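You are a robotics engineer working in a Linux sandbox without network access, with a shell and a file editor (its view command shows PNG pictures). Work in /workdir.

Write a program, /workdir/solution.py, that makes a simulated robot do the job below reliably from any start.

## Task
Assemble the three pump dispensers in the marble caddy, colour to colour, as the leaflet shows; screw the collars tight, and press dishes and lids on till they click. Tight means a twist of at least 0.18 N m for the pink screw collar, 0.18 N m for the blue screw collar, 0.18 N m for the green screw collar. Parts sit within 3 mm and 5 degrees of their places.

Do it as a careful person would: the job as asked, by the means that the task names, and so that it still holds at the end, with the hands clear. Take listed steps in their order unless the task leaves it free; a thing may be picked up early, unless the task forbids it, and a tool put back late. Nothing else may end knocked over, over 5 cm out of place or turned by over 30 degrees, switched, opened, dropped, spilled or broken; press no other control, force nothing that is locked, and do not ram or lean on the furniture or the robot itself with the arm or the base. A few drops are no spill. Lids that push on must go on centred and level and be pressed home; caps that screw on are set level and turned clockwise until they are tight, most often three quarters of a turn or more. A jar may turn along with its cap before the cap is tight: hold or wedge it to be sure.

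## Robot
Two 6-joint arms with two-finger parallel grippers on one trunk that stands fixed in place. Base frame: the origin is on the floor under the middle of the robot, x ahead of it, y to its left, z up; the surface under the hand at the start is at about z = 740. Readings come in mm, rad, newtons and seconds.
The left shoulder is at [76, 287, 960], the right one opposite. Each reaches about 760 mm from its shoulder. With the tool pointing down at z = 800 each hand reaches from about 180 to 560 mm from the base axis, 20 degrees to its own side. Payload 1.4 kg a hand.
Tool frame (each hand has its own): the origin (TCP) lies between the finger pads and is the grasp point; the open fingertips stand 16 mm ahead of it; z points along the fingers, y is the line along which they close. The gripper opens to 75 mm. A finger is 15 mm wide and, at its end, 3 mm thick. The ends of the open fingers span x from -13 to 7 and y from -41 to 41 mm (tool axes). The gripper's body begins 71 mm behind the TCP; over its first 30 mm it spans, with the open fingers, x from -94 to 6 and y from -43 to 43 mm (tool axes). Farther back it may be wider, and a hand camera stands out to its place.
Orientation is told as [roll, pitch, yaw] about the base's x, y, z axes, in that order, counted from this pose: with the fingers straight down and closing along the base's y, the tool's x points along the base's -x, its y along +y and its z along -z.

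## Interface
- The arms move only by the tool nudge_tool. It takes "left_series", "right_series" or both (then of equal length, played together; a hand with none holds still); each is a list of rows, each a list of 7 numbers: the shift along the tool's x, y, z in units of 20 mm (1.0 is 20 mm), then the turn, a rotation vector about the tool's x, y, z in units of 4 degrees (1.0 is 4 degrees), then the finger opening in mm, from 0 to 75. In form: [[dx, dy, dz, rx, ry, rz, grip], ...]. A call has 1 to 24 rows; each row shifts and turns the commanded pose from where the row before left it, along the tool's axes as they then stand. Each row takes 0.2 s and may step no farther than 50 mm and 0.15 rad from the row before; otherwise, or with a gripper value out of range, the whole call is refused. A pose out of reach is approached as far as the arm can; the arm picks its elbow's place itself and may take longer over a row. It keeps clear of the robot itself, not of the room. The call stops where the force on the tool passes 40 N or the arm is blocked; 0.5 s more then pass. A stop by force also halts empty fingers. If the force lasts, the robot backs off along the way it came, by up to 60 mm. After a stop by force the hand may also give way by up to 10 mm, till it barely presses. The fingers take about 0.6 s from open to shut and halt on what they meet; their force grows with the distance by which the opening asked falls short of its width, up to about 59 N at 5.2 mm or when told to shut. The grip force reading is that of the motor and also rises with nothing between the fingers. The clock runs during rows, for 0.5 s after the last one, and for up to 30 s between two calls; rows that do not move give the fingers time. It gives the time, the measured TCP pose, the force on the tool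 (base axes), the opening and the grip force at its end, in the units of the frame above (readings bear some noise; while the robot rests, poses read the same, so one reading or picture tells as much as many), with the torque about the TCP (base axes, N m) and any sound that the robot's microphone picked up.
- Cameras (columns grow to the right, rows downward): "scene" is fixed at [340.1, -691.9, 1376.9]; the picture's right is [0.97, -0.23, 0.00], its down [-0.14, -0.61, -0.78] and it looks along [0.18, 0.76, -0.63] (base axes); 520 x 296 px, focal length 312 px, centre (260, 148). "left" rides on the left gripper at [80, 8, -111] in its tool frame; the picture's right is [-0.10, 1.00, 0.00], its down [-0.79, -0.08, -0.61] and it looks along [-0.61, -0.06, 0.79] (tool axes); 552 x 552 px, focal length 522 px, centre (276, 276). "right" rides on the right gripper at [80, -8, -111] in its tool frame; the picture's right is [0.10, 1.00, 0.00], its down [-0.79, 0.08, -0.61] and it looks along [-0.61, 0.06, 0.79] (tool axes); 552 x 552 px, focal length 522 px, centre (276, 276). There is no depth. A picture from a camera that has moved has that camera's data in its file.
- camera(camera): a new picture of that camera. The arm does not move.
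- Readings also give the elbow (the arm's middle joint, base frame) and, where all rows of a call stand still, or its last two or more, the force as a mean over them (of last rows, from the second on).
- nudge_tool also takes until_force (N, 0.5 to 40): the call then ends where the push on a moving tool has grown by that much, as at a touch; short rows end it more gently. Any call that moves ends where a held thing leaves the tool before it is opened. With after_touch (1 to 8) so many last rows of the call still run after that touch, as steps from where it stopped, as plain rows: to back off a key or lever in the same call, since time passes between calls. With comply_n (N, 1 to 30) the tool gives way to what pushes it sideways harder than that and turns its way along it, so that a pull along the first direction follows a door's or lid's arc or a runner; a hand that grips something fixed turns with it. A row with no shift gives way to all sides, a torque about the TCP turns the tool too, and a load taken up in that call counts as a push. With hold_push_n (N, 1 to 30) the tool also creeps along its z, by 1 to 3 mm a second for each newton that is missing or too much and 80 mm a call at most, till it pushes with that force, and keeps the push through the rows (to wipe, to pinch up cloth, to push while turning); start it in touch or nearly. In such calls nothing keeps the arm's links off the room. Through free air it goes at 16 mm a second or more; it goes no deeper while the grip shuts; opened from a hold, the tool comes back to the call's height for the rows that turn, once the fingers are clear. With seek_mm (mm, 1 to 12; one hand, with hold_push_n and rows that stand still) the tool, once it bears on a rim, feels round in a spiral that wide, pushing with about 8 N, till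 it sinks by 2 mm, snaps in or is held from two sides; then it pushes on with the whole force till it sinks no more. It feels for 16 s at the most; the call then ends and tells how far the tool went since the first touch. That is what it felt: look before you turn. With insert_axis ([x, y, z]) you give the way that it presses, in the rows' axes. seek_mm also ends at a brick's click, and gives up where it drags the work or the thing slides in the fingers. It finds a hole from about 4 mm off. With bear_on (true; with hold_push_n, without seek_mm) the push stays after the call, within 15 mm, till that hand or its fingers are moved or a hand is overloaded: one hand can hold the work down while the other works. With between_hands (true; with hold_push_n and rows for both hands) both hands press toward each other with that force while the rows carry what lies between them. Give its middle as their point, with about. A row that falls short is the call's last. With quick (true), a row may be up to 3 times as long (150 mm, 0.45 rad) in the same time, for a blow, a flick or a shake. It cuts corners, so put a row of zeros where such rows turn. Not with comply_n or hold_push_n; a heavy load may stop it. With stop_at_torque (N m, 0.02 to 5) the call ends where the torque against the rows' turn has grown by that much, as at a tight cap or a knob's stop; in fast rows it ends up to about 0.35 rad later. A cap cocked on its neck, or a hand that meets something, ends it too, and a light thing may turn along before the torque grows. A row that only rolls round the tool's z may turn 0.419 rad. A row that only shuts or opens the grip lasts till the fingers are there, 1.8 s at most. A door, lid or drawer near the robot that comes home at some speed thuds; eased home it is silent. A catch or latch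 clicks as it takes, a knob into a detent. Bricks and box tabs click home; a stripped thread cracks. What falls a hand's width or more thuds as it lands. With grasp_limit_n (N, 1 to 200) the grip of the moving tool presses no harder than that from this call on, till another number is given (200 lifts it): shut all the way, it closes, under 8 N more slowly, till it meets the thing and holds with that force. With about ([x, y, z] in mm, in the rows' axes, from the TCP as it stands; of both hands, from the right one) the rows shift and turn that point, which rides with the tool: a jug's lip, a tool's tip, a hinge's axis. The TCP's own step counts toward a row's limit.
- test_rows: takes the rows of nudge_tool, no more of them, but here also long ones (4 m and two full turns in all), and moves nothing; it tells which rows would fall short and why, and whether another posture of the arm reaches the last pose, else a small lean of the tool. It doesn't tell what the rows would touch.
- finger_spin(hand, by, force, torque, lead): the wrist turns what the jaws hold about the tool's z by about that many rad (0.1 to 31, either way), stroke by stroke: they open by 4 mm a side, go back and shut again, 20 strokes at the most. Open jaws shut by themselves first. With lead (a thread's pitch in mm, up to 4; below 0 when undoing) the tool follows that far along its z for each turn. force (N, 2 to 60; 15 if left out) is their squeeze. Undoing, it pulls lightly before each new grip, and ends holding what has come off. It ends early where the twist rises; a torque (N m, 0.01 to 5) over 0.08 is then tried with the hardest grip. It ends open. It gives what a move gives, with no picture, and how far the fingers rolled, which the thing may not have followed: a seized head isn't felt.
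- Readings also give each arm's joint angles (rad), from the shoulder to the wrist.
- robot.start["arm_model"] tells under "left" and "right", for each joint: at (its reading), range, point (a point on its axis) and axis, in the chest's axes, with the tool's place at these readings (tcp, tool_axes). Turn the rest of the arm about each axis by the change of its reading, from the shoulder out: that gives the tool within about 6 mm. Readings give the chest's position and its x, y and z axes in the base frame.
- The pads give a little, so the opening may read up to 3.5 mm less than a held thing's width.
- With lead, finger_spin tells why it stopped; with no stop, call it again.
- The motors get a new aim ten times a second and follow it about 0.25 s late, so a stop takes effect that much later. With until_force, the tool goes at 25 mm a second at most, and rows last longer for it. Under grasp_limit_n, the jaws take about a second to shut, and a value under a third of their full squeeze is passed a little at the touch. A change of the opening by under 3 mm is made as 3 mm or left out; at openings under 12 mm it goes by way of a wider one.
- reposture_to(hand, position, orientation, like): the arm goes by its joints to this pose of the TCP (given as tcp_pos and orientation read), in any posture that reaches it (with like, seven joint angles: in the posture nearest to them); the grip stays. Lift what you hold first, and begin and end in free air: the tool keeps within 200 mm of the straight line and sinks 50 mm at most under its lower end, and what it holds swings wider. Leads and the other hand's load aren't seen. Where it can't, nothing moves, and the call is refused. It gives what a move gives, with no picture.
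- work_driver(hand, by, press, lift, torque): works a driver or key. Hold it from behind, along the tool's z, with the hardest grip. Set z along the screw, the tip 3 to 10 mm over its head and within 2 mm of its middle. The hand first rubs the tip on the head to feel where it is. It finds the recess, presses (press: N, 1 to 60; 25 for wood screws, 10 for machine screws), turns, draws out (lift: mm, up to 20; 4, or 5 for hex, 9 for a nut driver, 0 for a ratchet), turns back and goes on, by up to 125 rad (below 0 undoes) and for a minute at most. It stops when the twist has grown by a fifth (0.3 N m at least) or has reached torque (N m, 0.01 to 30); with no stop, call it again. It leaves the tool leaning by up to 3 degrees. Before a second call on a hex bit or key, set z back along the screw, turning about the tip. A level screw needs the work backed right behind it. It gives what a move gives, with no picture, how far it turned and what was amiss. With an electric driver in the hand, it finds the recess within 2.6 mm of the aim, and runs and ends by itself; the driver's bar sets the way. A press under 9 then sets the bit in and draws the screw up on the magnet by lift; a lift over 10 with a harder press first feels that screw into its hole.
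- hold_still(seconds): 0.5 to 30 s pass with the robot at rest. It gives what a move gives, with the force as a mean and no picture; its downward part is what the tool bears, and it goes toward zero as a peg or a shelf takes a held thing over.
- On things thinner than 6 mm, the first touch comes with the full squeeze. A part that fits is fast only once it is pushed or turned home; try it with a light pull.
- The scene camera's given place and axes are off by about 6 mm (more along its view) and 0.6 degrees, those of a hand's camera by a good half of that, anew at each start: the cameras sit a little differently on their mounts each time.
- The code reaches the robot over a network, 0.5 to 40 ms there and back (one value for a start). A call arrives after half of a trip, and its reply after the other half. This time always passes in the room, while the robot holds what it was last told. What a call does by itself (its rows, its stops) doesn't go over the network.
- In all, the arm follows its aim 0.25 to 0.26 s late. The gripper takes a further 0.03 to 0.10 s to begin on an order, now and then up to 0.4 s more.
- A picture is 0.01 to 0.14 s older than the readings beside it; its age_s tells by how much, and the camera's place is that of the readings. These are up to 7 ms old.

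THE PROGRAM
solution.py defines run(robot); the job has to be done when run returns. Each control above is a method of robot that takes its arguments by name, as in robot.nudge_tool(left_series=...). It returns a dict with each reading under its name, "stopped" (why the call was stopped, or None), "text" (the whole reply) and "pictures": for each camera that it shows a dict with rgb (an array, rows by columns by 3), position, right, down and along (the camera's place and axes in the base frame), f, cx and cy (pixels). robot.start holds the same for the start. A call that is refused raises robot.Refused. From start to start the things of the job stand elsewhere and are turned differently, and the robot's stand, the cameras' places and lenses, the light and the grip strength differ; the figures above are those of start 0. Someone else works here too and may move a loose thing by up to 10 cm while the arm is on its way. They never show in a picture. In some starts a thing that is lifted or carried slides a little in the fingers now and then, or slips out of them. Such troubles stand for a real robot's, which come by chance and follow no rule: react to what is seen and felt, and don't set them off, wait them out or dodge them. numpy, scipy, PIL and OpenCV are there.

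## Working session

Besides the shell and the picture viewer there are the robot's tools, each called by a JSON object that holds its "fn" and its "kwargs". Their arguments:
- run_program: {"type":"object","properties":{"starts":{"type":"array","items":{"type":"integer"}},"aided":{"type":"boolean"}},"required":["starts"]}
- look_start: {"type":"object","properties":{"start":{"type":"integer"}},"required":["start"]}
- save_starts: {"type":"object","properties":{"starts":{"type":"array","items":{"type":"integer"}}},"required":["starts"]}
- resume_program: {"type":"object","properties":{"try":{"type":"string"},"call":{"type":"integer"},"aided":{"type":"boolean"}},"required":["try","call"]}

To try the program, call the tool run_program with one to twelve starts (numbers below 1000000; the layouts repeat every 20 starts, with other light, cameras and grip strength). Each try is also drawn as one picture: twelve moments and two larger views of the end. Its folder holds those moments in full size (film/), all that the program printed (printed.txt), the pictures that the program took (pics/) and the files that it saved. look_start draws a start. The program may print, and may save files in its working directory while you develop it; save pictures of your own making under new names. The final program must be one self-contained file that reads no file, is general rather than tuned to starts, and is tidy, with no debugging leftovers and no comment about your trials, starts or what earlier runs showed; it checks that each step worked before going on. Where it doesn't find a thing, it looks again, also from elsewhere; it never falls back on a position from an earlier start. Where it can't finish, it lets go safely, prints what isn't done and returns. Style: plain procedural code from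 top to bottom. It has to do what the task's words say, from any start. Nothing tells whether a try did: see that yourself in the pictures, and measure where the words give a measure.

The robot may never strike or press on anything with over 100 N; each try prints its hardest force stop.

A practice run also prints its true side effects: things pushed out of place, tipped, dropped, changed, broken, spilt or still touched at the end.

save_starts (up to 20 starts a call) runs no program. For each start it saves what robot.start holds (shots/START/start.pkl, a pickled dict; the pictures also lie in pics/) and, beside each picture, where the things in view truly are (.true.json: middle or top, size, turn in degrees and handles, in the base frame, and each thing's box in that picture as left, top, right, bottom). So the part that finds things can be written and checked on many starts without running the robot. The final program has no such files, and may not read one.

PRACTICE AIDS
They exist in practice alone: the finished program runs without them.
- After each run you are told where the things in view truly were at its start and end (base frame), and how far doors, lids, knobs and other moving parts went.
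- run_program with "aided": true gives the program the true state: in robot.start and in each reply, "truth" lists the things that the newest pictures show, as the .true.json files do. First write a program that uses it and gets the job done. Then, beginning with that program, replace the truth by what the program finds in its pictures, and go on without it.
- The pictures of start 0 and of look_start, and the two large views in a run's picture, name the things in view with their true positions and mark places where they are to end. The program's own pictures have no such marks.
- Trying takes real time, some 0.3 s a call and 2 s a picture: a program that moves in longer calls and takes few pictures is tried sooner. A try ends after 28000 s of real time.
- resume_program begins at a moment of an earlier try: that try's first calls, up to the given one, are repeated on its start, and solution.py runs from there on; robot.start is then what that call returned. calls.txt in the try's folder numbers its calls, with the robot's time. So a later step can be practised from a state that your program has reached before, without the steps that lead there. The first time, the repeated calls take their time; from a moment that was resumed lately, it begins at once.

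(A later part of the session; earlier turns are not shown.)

{"fn": "run_program", "kwargs": {"starts": [200,201,202,203,204,205,206,207,208,209], "aided": false}}

```text
start 200: the program ran to its end; ended at 1220 s after 679 calls; force stops 0; side effects: none; picture: runs/033_start200/film.png
truly, at the start (base frame, mm): marble dispenser caddy middle [483.0, 40.0, 753.0], turned -90.0 degrees; pink square bottle middle [493.0, 342.0, 789.0], turned -108.0 degrees; pink pump core middle [365.0, 306.0, 795.0], turned -108.0 degrees; blue square bottle middle [469.0, 271.0, 789.0], turned -108.0 degrees; blue pump core middle [412.0, 448.0, 795.0], turned -108.0 degrees; green square bottle middle [517.0, 414.0, 789.0], turned -108.0 degrees; green pump core middle [388.0, 377.0, 795.0], turned -108.0 degrees; pink screw collar middle [367.0, -167.0, 758.0], turned -93.0 degrees; steel pump dish middle [445.0, -171.0, 757.0], turned -93.0 degrees; pink dust lid middle [514.0, -325.0, 767.0], turned -93.0 degrees; blue screw collar middle [363.0, -242.0, 758.0], turned -93.0 degrees; steel pump dish middle [440.0, -246.0, 757.0], turned -93.0 degrees; blue dust lid middle [522.0, -175.0, 767.0], turned -93.0 degrees; green screw collar middle [358.0, -317.0, 758.0], turned -93.0 degrees; steel pump dish middle [436.0, -321.0, 757.0], turned -93.0 degrees; green dust lid middle [518.0, -250.0, 767.0], turned -93.0 degrees
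truly, at the end (base frame, mm): marble dispenser caddy middle [483.0, 40.0, 753.0], turned -90.0 degrees; pink square bottle middle [487.0, 108.0, 789.0], turned -90.0 degrees; pink pump core middle [487.0, 108.0, 813.0], turned -134.0 degrees; blue square bottle middle [487.0, 40.0, 789.0], turned -90.0 degrees; blue pump core middle [487.0, 40.0, 813.0], turned -159.0 degrees; green square bottle middle [487.0, -28.0, 789.0], turned -90.0 degrees; green pump core middle [487.0, -28.0, 813.0], turned -159.0 degrees; pink dust lid middle [487.0, 108.0, 854.0], turned -46.0 degrees; blue dust lid middle [487.0, 40.0, 854.0], turned -70.0 degrees; green dust lid middle [487.0, -28.0, 854.0], turned -67.0 degrees; left pump dispenser parts board middle [444.0, 358.0, 762.0], turned -108.0 degrees; right pump dispenser parts board middle [440.0, -246.0, 744.0], turned -93.0 degrees
the pink dish is not where it was
All three dispensers are assembled.

start 201: the program ran to its end; ended at 1237 s after 689 calls; force stops 0; side effects: none; picture: runs/033_start201/film.png
truly, at the start (base frame, mm): marble dispenser caddy middle [483.0, 40.0, 753.0], turned -90.0 degrees; pink square bottle middle [499.0, 363.0, 789.0], turned -98.0 degrees; pink pump core middle [380.0, 304.0, 795.0], turned -98.0 degrees; blue square bottle middle [489.0, 289.0, 789.0], turned -98.0 degrees; blue pump core middle [401.0, 453.0, 795.0], turned -98.0 degrees; green square bottle middle [510.0, 437.0, 789.0], turned -98.0 degrees; green pump core middle [390.0, 379.0, 795.0], turned -98.0 degrees; pink screw collar middle [365.0, -177.0, 758.0], turned -90.0 degrees; steel pump dish middle [443.0, -177.0, 757.0], turned -90.0 degrees; pink dust lid middle [521.0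, -327.0, 767.0], turned -90.0 degrees; blue screw collar middle [365.0, -252.0, 758.0], turned -90.0 degrees; steel pump dish middle [443.0, -252.0, 757.0], turned -90.0 degrees; blue dust lid middle [521.0, -177.0, 767.0], turned -90.0 degrees; green screw collar middle [365.0, -327.0, 758.0], turned -90.0 degrees; steel pump dish middle [443.0, -327.0, 757.0], turned -90.0 degrees; green dust lid middle [521.0, -252.0, 767.0], turned -90.0 degrees
truly, at the end (base frame, mm): marble dispenser caddy middle [483.0, 40.0, 753.0], turned -90.0 degrees; pink square bottle middle [487.0, 108.0, 789.0], turned -90.0 degrees; pink pump core middle [487.0, 108.0, 813.0], turned -112.0 degrees; blue square bottle middle [487.0, 40.0, 789.0], turned -90.0 degrees; blue pump core middle [486.0, 40.0, 813.0], turned -156.0 degrees; green square bottle middle [487.0, -28.0, 789.0], turned -90.0 degrees; green pump core middle [486.0, -28.0, 813.0], turned -156.0 degrees; pink screw collar middle [487.0, 108.0, 831.0], turned -157.0 degrees; pink dust lid middle [487.0, 108.0, 854.0], turned -42.0 degrees; blue screw collar middle [487.0, 40.0, 831.0], turned -147.0 degrees; blue dust lid middle [487.0, 40.0, 854.0], turned -65.0 degrees; left pump dispenser parts board middle [449.0, 370.0, 762.0], turned -98.0 degrees; right pump dispenser parts board middle [443.0, -252.0, 744.0], turned -90.0 degrees
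All three dispensers are assembled.

start 202: the program ran to its end; ended at 1187 s after 666 calls; force stops 0; side effects: none; picture: runs/033_start202/film.png
truly, at the start (base frame, mm): marble dispenser caddy middle [483.0, 40.0, 753.0], turned -90.0 degrees; pink square bottle middle [494.0, 366.0, 789.0], turned -89.0 degrees; pink pump core middle [384.0, 290.0, 795.0], turned -89.0 degrees; blue square bottle middle [494.0, 291.0, 789.0], turned -89.0 degrees; green square bottle middle [493.0, 441.0, 789.0], turned -89.0 degrees; pink screw collar middle [342.0, -175.0, 758.0], turned -87.0 degrees; steel pump dish middle [419.0, -171.0, 757.0], turned -87.0 degrees; pink dust lid middle [506.0, -316.0, 767.0], turned -87.0 degrees; blue screw collar middle [346.0, -250.0, 758.0], turned -87.0 degrees; steel pump dish middle [424.0, -246.0, 757.0], turned -87.0 degrees; blue dust lid middle [497.0, -166.0, 767.0], turned -87.0 degrees; green screw collar middle [350.0, -325.0, 758.0], turned -87.0 degrees; steel pump dish middle [428.0, -320.0, 757.0], turned -87.0 degrees; green dust lid middle [502.0, -241.0, 767.0], turned -87.0 degrees; right pump dispenser parts board middle [424.0, -246.0, 744.0], turned -87.0 degrees; left pump dispenser parts board middle [444.0, 366.0, 762.0], turned -89.0 degrees
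truly, at the end (base frame, mm): marble dispenser caddy middle [483.0, 40.0, 753.0], turned -90.0 degrees; pink square bottle middle [487.0, 108.0, 789.0], turned -90.0 degrees; pink pump core middle [486.0, 107.0, 813.0], turned -112.0 degrees; blue square bottle middle [487.0, 40.0, 789.0], turned -90.0 degrees; blue pump core middle [487.0, 39.0, 813.0], turned -135.0 degrees; green square bottle middle [487.0, -28.0, 789.0], turned -90.0 degrees; pink dust lid middle [487.0, 108.0, 854.0], turned -42.0 degrees; blue dust lid middle [487.0, 40.0, 854.0], turned -66.0 degrees; green screw collar middle [487.0, -28.0, 831.0], turned -60.0 degrees; green dust lid middle [487.0, -28.0, 854.0], turned -62.0 degrees; left pump dispenser parts board middle [443.0, 366.0, 762.0], turned -89.0 degrees; right pump dispenser parts board middle [424.0, -246.0, 744.0], turned -87.0 degrees
All three dispensers are assembled.

start 203: the program ran to its end; ended at 1215 s after 672 calls; force stops 0; side effects: none; picture: runs/033_start203/film.png
truly, at the start (base frame, mm): marble dispenser caddy middle [483.0, 40.0, 753.0], turned -90.0 degrees; pink square bottle middle [510.0, 365.0, 789.0], turned -95.0 degrees; pink pump core middle [395.0, 299.0, 795.0], turned -95.0 degrees; blue square bottle middle [504.0, 290.0, 789.0], turned -95.0 degrees; blue pump core middle [407.0, 448.0, 795.0], turned -95.0 degrees; green square bottle middle [516.0, 440.0, 789.0], turned -95.0 degrees; green pump core middle [401.0, 374.0, 795.0], turned -95.0 degrees; pink screw collar middle [363.0, -180.0, 758.0], turned -87.0 degrees; steel pump dish middle [441.0, -176.0, 757.0], turned -87.0 degrees; pink dust lid middle [527.0, -321.0, 767.0], turned -87.0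 degrees; blue screw collar middle [367.0, -255.0, 758.0], turned -87.0 degrees; steel pump dish middle [445.0, -251.0, 757.0], turned -87.0 degrees; blue dust lid middle [519.0, -171.0, 767.0], turned -87.0 degrees; green screw collar middle [371.0, -330.0, 758.0], turned -87.0 degrees; steel pump dish middle [449.0, -325.0, 757.0], turned -87.0 degrees; green dust lid middle [523.0, -246.0, 767.0], turned -87.0 degrees
truly, at the end (base frame, mm): marble dispenser caddy middle [483.0, 40.0, 753.0], turned -90.0 degrees; pink square bottle middle [487.0, 108.0, 789.0], turned -90.0 degrees; pink pump core middle [488.0, 108.0, 813.0], turned -112.0 degrees; blue square bottle middle [487.0, 40.0, 789.0], turned -90.0 degrees; blue pump core middle [486.0, 40.0, 813.0], turned -155.0 degrees; green square bottle middle [487.0, -28.0, 789.0], turned -90.0 degrees; green pump core middle [487.0, -28.0, 813.0], turned -142.0 degrees; pink dust lid middle [487.0, 108.0, 854.0], turned -41.0 degrees; blue dust lid middle [487.0, 40.0, 854.0], turned -65.0 degrees; green dust lid middle [487.0, -28.0, 854.0], turned -62.0 degrees; left pump dispenser parts board middle [460.0, 368.0, 762.0], turned -95.0 degrees; right pump dispenser parts board middle [445.0, -251.0, 744.0], turned -87.0 degrees
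All three dispensers are assembled.

start 204: the program ran to its end; ended at 1249 s after 695 calls; force stops 0; side effects: none; picture: runs/033_start204/film.png
truly, at the start (base frame, mm): marble dispenser caddy middle [483.0, 40.0, 753.0], turned -90.0 degrees; pink square bottle middle [518.0, 350.0, 789.0], turned -93.0 degrees; pink pump core middle [404.0, 282.0, 795.0], turned -93.0 degrees; blue square bottle middle [514.0, 275.0, 789.0], turned -93.0 degrees; blue pump core middle [413.0, 431.0, 795.0], turned -93.0 degrees; green square bottle middle [523.0, 425.0, 789.0], turned -93.0 degrees; green pump core middle [409.0, 356.0, 795.0], turned -93.0 degrees; pink screw collar middle [366.0, -170.0, 758.0], turned -93.0 degrees; steel pump dish middle [444.0, -174.0, 757.0], turned -93.0 degrees; pink dust lid middle [515.0, -328.0, 767.0], turned -93.0 degrees; blue screw collar middle [363.0, -245.0, 758.0], turned -93.0 degrees; steel pump dish middle [440.0, -249.0, 757.0], turned -93.0 degrees; blue dust lid middle [522.0, -178.0, 767.0], turned -93.0 degrees; green screw collar middle [359.0, -320.0, 758.0], turned -93.0 degrees; steel pump dish middle [437.0, -324.0, 757.0], turned -93.0 degrees; green dust lid middle [518.0, -253.0, 767.0], turned -93.0 degrees
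truly, at the end (base frame, mm): marble dispenser caddy middle [483.0, 40.0, 753.0], turned -90.0 degrees; pink square bottle middle [487.0, 108.0, 789.0], turned -90.0 degrees; pink pump core middle [486.0, 107.0, 813.0], turned -113.0 degrees; blue square bottle middle [487.0, 40.0, 789.0], turned -90.0 degrees; blue pump core middle [487.0, 39.0, 813.0], turned -137.0 degrees; green square bottle middle [487.0, -28.0, 789.0], turned -90.0 degrees; green pump core middle [487.0, -28.0, 813.0], turned -131.0 degrees; pink dust lid middle [487.0, 108.0, 854.0], turned -45.0 degrees; blue dust lid middle [487.0, 40.0, 854.0], turned -68.0 degrees; green dust lid middle [487.0, -28.0, 854.0], turned -66.0 degrees; left pump dispenser parts board middle [467.0, 352.0, 762.0], turned -93.0 degrees; right pump dispenser parts board middle [440.0, -249.0, 744.0], turned -93.0 degrees
the blue bottle is not where it was
All three dispensers are assembled.

start 205: the program ran to its end; ended at 1183 s after 664 calls; force stops 0; side effects: none; picture: runs/033_start205/film.png
truly, at the start (base frame, mm): marble dispenser caddy middle [483.0, 40.0, 753.0], turned -90.0 degrees; pink square bottle middle [502.0, 377.0, 789.0], turned -76.0 degrees; pink pump core middle [413.0, 277.0, 795.0], turned -76.0 degrees; blue square bottle middle [520.0, 304.0, 789.0], turned -76.0 degrees; pink screw collar middle [365.0, -177.0, 758.0], turned -90.0 degrees; steel pump dish middle [443.0, -177.0, 757.0], turned -90.0 degrees; pink dust lid middle [521.0, -327.0, 767.0], turned -90.0 degrees; blue screw collar middle [365.0, -252.0, 758.0], turned -90.0 degrees; steel pump dish middle [443.0, -252.0, 757.0], turned -90.0 degrees; blue dust lid middle [521.0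, -177.0, 767.0], turned -90.0 degrees; green screw collar middle [365.0, -327.0, 758.0], turned -90.0 degrees; steel pump dish middle [443.0, -327.0, 757.0], turned -90.0 degrees; green dust lid middle [521.0, -252.0, 767.0], turned -90.0 degrees; right pump dispenser parts board middle [443.0, -252.0, 744.0], turned -90.0 degrees; left pump dispenser parts board middle [453.0, 364.0, 762.0], turned -76.0 degrees
truly, at the end (base frame, mm): marble dispenser caddy middle [483.0, 40.0, 753.0], turned -90.0 degrees; pink square bottle middle [487.0, 108.0, 789.0], turned -90.0 degrees; pink pump core middle [488.0, 108.0, 813.0], turned -90.0 degrees; blue square bottle middle [487.0, 40.0, 789.0], turned -90.0 degrees; blue pump core middle [487.0, 40.0, 813.0], turned -138.0 degrees; green square bottle middle [487.0, -28.0, 789.0], turned -90.0 degrees; green pump core middle [488.0, -28.0, 813.0], turned -112.0 degrees; pink dust lid middle [487.0, 108.0, 854.0], turned -45.0 degrees; blue dust lid middle [487.0, 40.0, 854.0], turned -68.0 degrees; green dust lid middle [487.0, -28.0, 854.0], turned -64.0 degrees; left pump dispenser parts board middle [452.0, 364.0, 762.0], turned -76.0 degrees; right pump dispenser parts board middle [443.0, -252.0, 744.0], turned -90.0 degrees
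All three dispensers are assembled.

start 206: the program ran to its end; ended at 1227 s after 690 calls; force stops 0; side effects: none; picture: runs/033_start206/film.png
truly, at the start (base frame, mm): marble dispenser caddy middle [483.0, 40.0, 753.0], turned -90.0 degrees; pink square bottle middle [497.0, 369.0, 789.0], turned -89.0 degrees; pink pump core middle [387.0, 293.0, 795.0], turned -89.0 degrees; blue square bottle middle [497.0, 294.0, 789.0], turned -89.0 degrees; blue pump core middle [386.0, 443.0, 795.0], turned -89.0 degrees; green square bottle middle [496.0, 444.0, 789.0], turned -89.0 degrees; green pump core middle [387.0, 368.0, 795.0], turned -89.0 degrees; pink screw collar middle [365.0, -177.0, 758.0], turned -90.0 degrees; steel pump dish middle [443.0, -177.0, 757.0], turned -90.0 degrees; pink dust lid middle [521.0, -327.0, 767.0], turned -90.0 degrees; blue screw collar middle [365.0, -252.0, 758.0], turned -90.0 degrees; steel pump dish middle [443.0, -252.0, 757.0], turned -90.0 degrees; blue dust lid middle [521.0, -177.0, 767.0], turned -90.0 degrees; green screw collar middle [365.0, -327.0, 758.0], turned -90.0 degrees; steel pump dish middle [443.0, -327.0, 757.0], turned -90.0 degrees; green dust lid middle [521.0, -252.0, 767.0], turned -90.0 degrees
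truly, at the end (base frame, mm): marble dispenser caddy middle [483.0, 40.0, 753.0], turned -90.0 degrees; pink square bottle middle [487.0, 108.0, 789.0], turned -90.0 degrees; pink pump core middle [487.0, 108.0, 813.0], turned -113.0 degrees; blue square bottle middle [487.0, 40.0, 789.0], turned -90.0 degrees; blue pump core middle [487.0, 40.0, 813.0], turned -135.0 degrees; green square bottle middle [487.0, -28.0, 789.0], turned -90.0 degrees; green pump core middle [487.0, -28.0, 813.0], turned -136.0 degrees; pink dust lid middle [487.0, 108.0, 854.0], turned -43.0 degrees; blue dust lid middle [487.0, 40.0, 854.0], turned -66.0 degrees; green dust lid middle [487.0, -28.0, 854.0], turned -64.0 degrees; left pump dispenser parts board middle [446.0, 368.0, 762.0], turned -89.0 degrees; right pump dispenser parts board middle [443.0, -252.0, 744.0], turned -90.0 degrees
All three dispensers are assembled.

start 207: the program ran to its end; ended at 1196 s after 673 calls; force stops 0; side effects: none; picture: runs/033_start207/film.png
truly, at the start (base frame, mm): marble dispenser caddy middle [483.0, 40.0, 753.0], turned -90.0 degrees; pink square bottle middle [487.0, 358.0, 789.0], turned -110.0 degrees; pink pump core middle [359.0, 325.0, 795.0], turned -110.0 degrees; blue square bottle middle [462.0, 288.0, 789.0], turned -110.0 degrees; pink screw collar middle [365.0, -177.0, 758.0], turned -90.0 degrees; steel pump dish middle [443.0, -177.0, 757.0], turned -90.0 degrees; pink dust lid middle [521.0, -327.0, 767.0], turned -90.0 degrees; blue screw collar middle [365.0, -252.0, 758.0], turned -90.0 degrees; steel pump dish middle [443.0, -252.0, 757.0], turned -90.0 degrees; blue dust lid middle [521.0, -177.0, 767.0], turned -90.0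 degrees; green screw collar middle [365.0, -327.0, 758.0], turned -90.0 degrees; steel pump dish middle [443.0, -327.0, 757.0], turned -90.0 degrees; green dust lid middle [521.0, -252.0, 767.0], turned -90.0 degrees; right pump dispenser parts board middle [443.0, -252.0, 744.0], turned -90.0 degrees; left pump dispenser parts board middle [440.0, 375.0, 762.0], turned -110.0 degrees
truly, at the end (base frame, mm): marble dispenser caddy middle [483.0, 40.0, 753.0], turned -90.0 degrees; pink square bottle middle [487.0, 108.0, 789.0], turned -90.0 degrees; pink pump core middle [487.0, 108.0, 813.0], turned -136.0 degrees; blue square bottle middle [487.0, 40.0, 789.0], turned -90.0 degrees; blue pump core middle [487.0, 40.0, 813.0], turned -168.0 degrees; green square bottle middle [487.0, -28.0, 789.0], turned -90.0 degrees; green pump core middle [487.0, -28.0, 813.0], turned -164.0 degrees; pink dust lid middle [487.0, 108.0, 854.0], turned -44.0 degrees; left pump dispenser parts board middle [439.0, 375.0, 762.0], turned -110.0 degrees; right pump dispenser parts board middle [443.0, -252.0, 744.0], turned -90.0 degrees
the blue bottle is not where it was
All three dispensers are assembled.

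start 208: the program ran to its end; ended at 1282 s after 712 calls; force stops 0; side effects: none; picture: runs/033_start208/film.png
truly, at the start (base frame, mm): marble dispenser caddy middle [483.0, 40.0, 753.0], turned -90.0 degrees; pink square bottle middle [490.0, 316.0, 789.0], turned -109.0 degrees; pink pump core middle [361.0, 282.0, 795.0], turned -109.0 degrees; blue square bottle middle [465.0, 245.0, 789.0], turned -109.0 degrees; blue pump core middle [411.0, 423.0, 795.0], turned -109.0 degrees; green square bottle middle [515.0, 387.0, 789.0], turned -109.0 degrees; pink screw collar middle [365.0, -177.0, 758.0], turned -90.0 degrees; steel pump dish middle [443.0, -177.0, 757.0], turned -90.0 degrees; pink dust lid middle [521.0, -327.0, 767.0], turned -90.0 degrees; blue screw collar middle [365.0, -252.0, 758.0], turned -90.0 degrees; steel pump dish middle [443.0, -252.0, 757.0], turned -90.0 degrees; blue dust lid middle [521.0, -177.0, 767.0], turned -90.0 degrees; green screw collar middle [365.0, -327.0, 758.0], turned -90.0 degrees; steel pump dish middle [443.0, -327.0, 757.0], turned -90.0 degrees; green dust lid middle [521.0, -252.0, 767.0], turned -90.0 degrees; right pump dispenser parts board middle [443.0, -252.0, 744.0], turned -90.0 degrees
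truly, at the end (base frame, mm): marble dispenser caddy middle [483.0, 40.0, 753.0], turned -90.0 degrees; pink square bottle middle [487.0, 108.0, 789.0], turned -90.0 degrees; pink pump core middle [486.0, 107.0, 813.0], turned -134.0 degrees; blue square bottle middle [487.0, 40.0, 789.0], turned -90.0 degrees; blue pump core middle [487.0, 40.0, 813.0], turned -159.0 degrees; green square bottle middle [487.0, -28.0, 789.0], turned -90.0 degrees; green pump core middle [486.0, -28.0, 813.0], turned -158.0 degrees; pink dust lid middle [487.0, 108.0, 854.0], turned -42.0 degrees; blue dust lid middle [487.0, 40.0, 854.0], turned -66.0 degrees; green screw collar middle [487.0, -28.0, 831.0], turned -62.0 degrees; green dust lid middle [487.0, -28.0, 854.0], turned -62.0 degrees; left pump dispenser parts board middle [442.0, 333.0, 762.0], turned -109.0 degrees; right pump dispenser parts board middle [443.0, -252.0, 744.0], turned -90.0 degrees
All three dispensers are assembled.

start 209: the program ran to its end; ended at 1208 s after 680 calls; force stops 0; side effects: none; picture: runs/033_start209/film.png
truly, at the start (base frame, mm): marble dispenser caddy middle [483.0, 40.0, 753.0], turned -90.0 degrees; pink square bottle middle [488.0, 351.0, 789.0], turned -78.0 degrees; pink pump core middle [396.0, 255.0, 795.0], turned -78.0 degrees; blue square bottle middle [504.0, 278.0, 789.0], turned -78.0 degrees; blue pump core middle [365.0, 401.0, 795.0], turned -78.0 degrees; green square bottle middle [472.0, 425.0, 789.0], turned -78.0 degrees; green pump core middle [380.0, 328.0, 795.0], turned -78.0 degrees; pink screw collar middle [350.0, -167.0, 758.0], turned -93.0 degrees; steel pump dish middle [428.0, -172.0, 757.0], turned -93.0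 degrees; pink dust lid middle [497.0, -326.0, 767.0], turned -93.0 degrees; blue screw collar middle [346.0, -242.0, 758.0], turned -93.0 degrees; steel pump dish middle [424.0, -247.0, 757.0], turned -93.0 degrees; blue dust lid middle [506.0, -176.0, 767.0], turned -93.0 degrees; green screw collar middle [342.0, -317.0, 758.0], turned -93.0 degrees; steel pump dish middle [419.0, -322.0, 757.0], turned -93.0 degrees; green dust lid middle [502.0, -251.0, 767.0], turned -93.0 degrees
truly, at the end (base frame, mm): marble dispenser caddy middle [483.0, 40.0, 753.0], turned -90.0 degrees; pink square bottle middle [487.0, 108.0, 789.0], turned -90.0 degrees; pink pump core middle [487.0, 109.0, 813.0], turned -92.0 degrees; blue square bottle middle [487.0, 40.0, 789.0], turned -90.0 degrees; blue pump core middle [487.0, 40.0, 813.0], turned -134.0 degrees; green square bottle middle [487.0, -28.0, 789.0], turned -90.0 degrees; green pump core middle [487.0, -28.0, 813.0], turned -125.0 degrees; pink screw collar middle [487.0, 108.0, 831.0], turned 0.0 degrees; pink dust lid middle [487.0, 108.0, 854.0], turned -47.0 degrees; blue dust lid middle [487.0, 40.0, 854.0], turned -71.0 degrees; green dust lid middle [487.0, -28.0, 854.0], turned -68.0 degrees; left pump dispenser parts board middle [438.0, 341.0, 762.0], turned -78.0 degrees; right pump dispenser parts board middle [424.0, -247.0, 744.0], turned -93.0 degrees
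All three dispensers are assembled.
```

```bash
cd /workdir; ls runs/033_start207 runs/033_start207/film; ls runs/033_start207/pics | tail -4; head -3 runs/033_start207/calls.txt | cut -c1-200; grep -iE "torque|snap" runs/033_start207/calls.txt | tail -4 | cut -c1-260
```

```text
runs/033_start207:
calls.txt
film
film.png
pics
printed.txt
solution.py

runs/033_start207/film:
00_0s.png
01_41s.png
02_90s.png
03_137s.png
04_201s.png
05_287s.png
06_397s.png
07_549s.png
08_758s.png
09_886s.png
10_1036s.png
11_1196s.png
723_right.json
723_right.png
727_right.json
727_right.png
1 3.4 s nudge_tool
2 7.1 s nudge_tool
3 8.6 s hold_still
```

View /workdir/runs/033_start207/film.png

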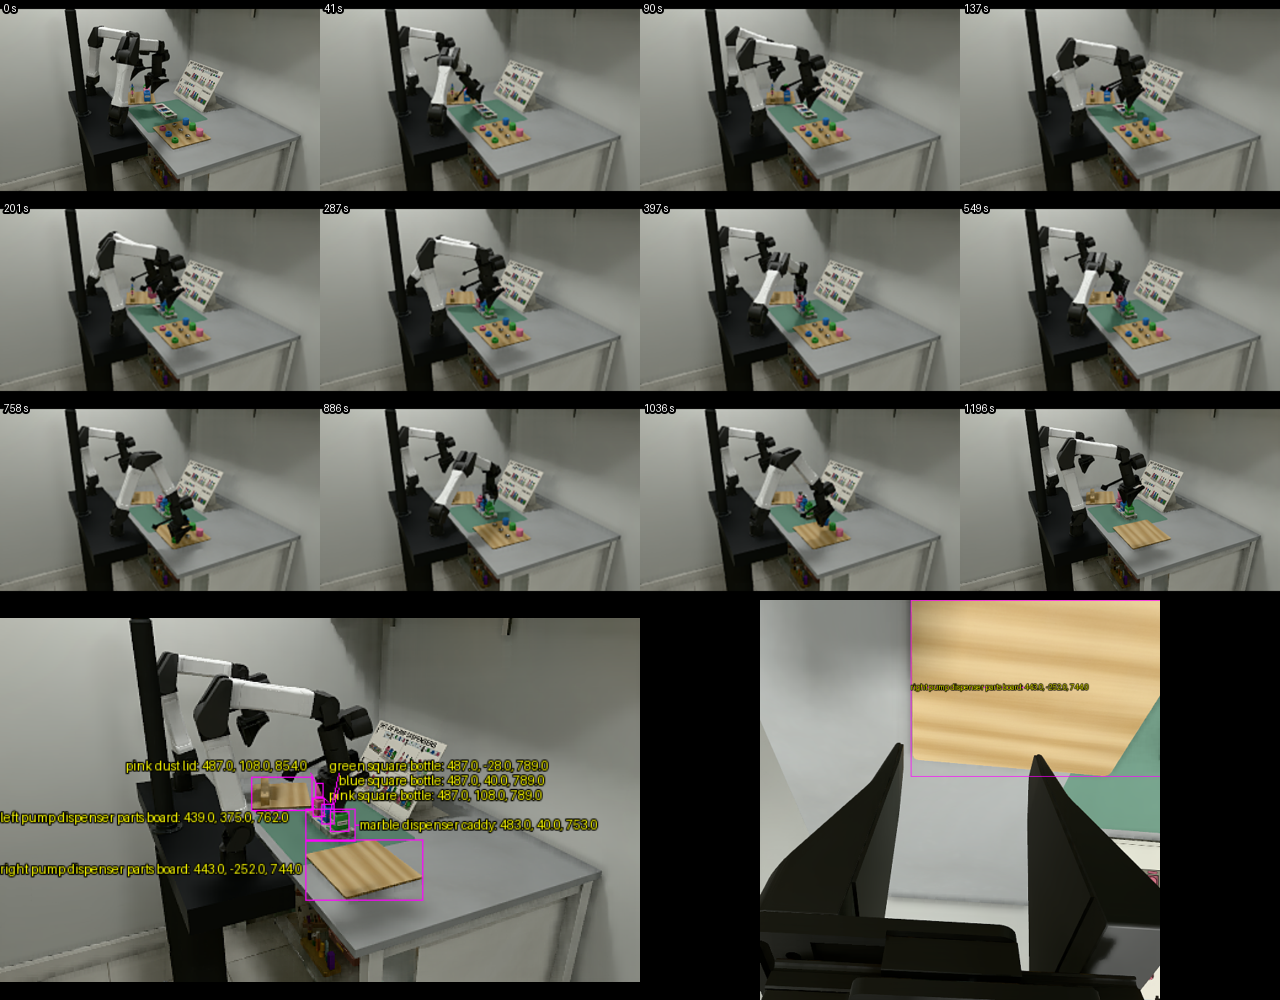

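```bash
cd /workdir; cat > dev/last.py <<'E'
import sys,glob,cv2,numpy as np
ims=[]
for d in sorted(sum((glob.glob(f'/workdir/runs/{r}_start*') for r in sys.argv[1:]),[])):
    f=sorted(glob.glob(d+'/pics/*_right.png'),key=lambda p:int(p.split('/')[-1].split('_')[0]))[-1]
    im=cv2.resize(cv2.imread(f)[:420][::-1,::-1],(330,251),interpolation=cv2.INTER_AREA).copy(); cv2.putText(im,d[-3:],(4,18),0,0.6,(0,255,255),2); ims.append(im)
while len(ims)%4: ims.append(ims[0]*0)
cv2.imwrite('/tmp/m.png',np.vstack([np.hstack(ims[k:k+4]) for k in range(0,len(ims),4)]))
E
./py dev/last.py 033
```

```text
(no output)
```

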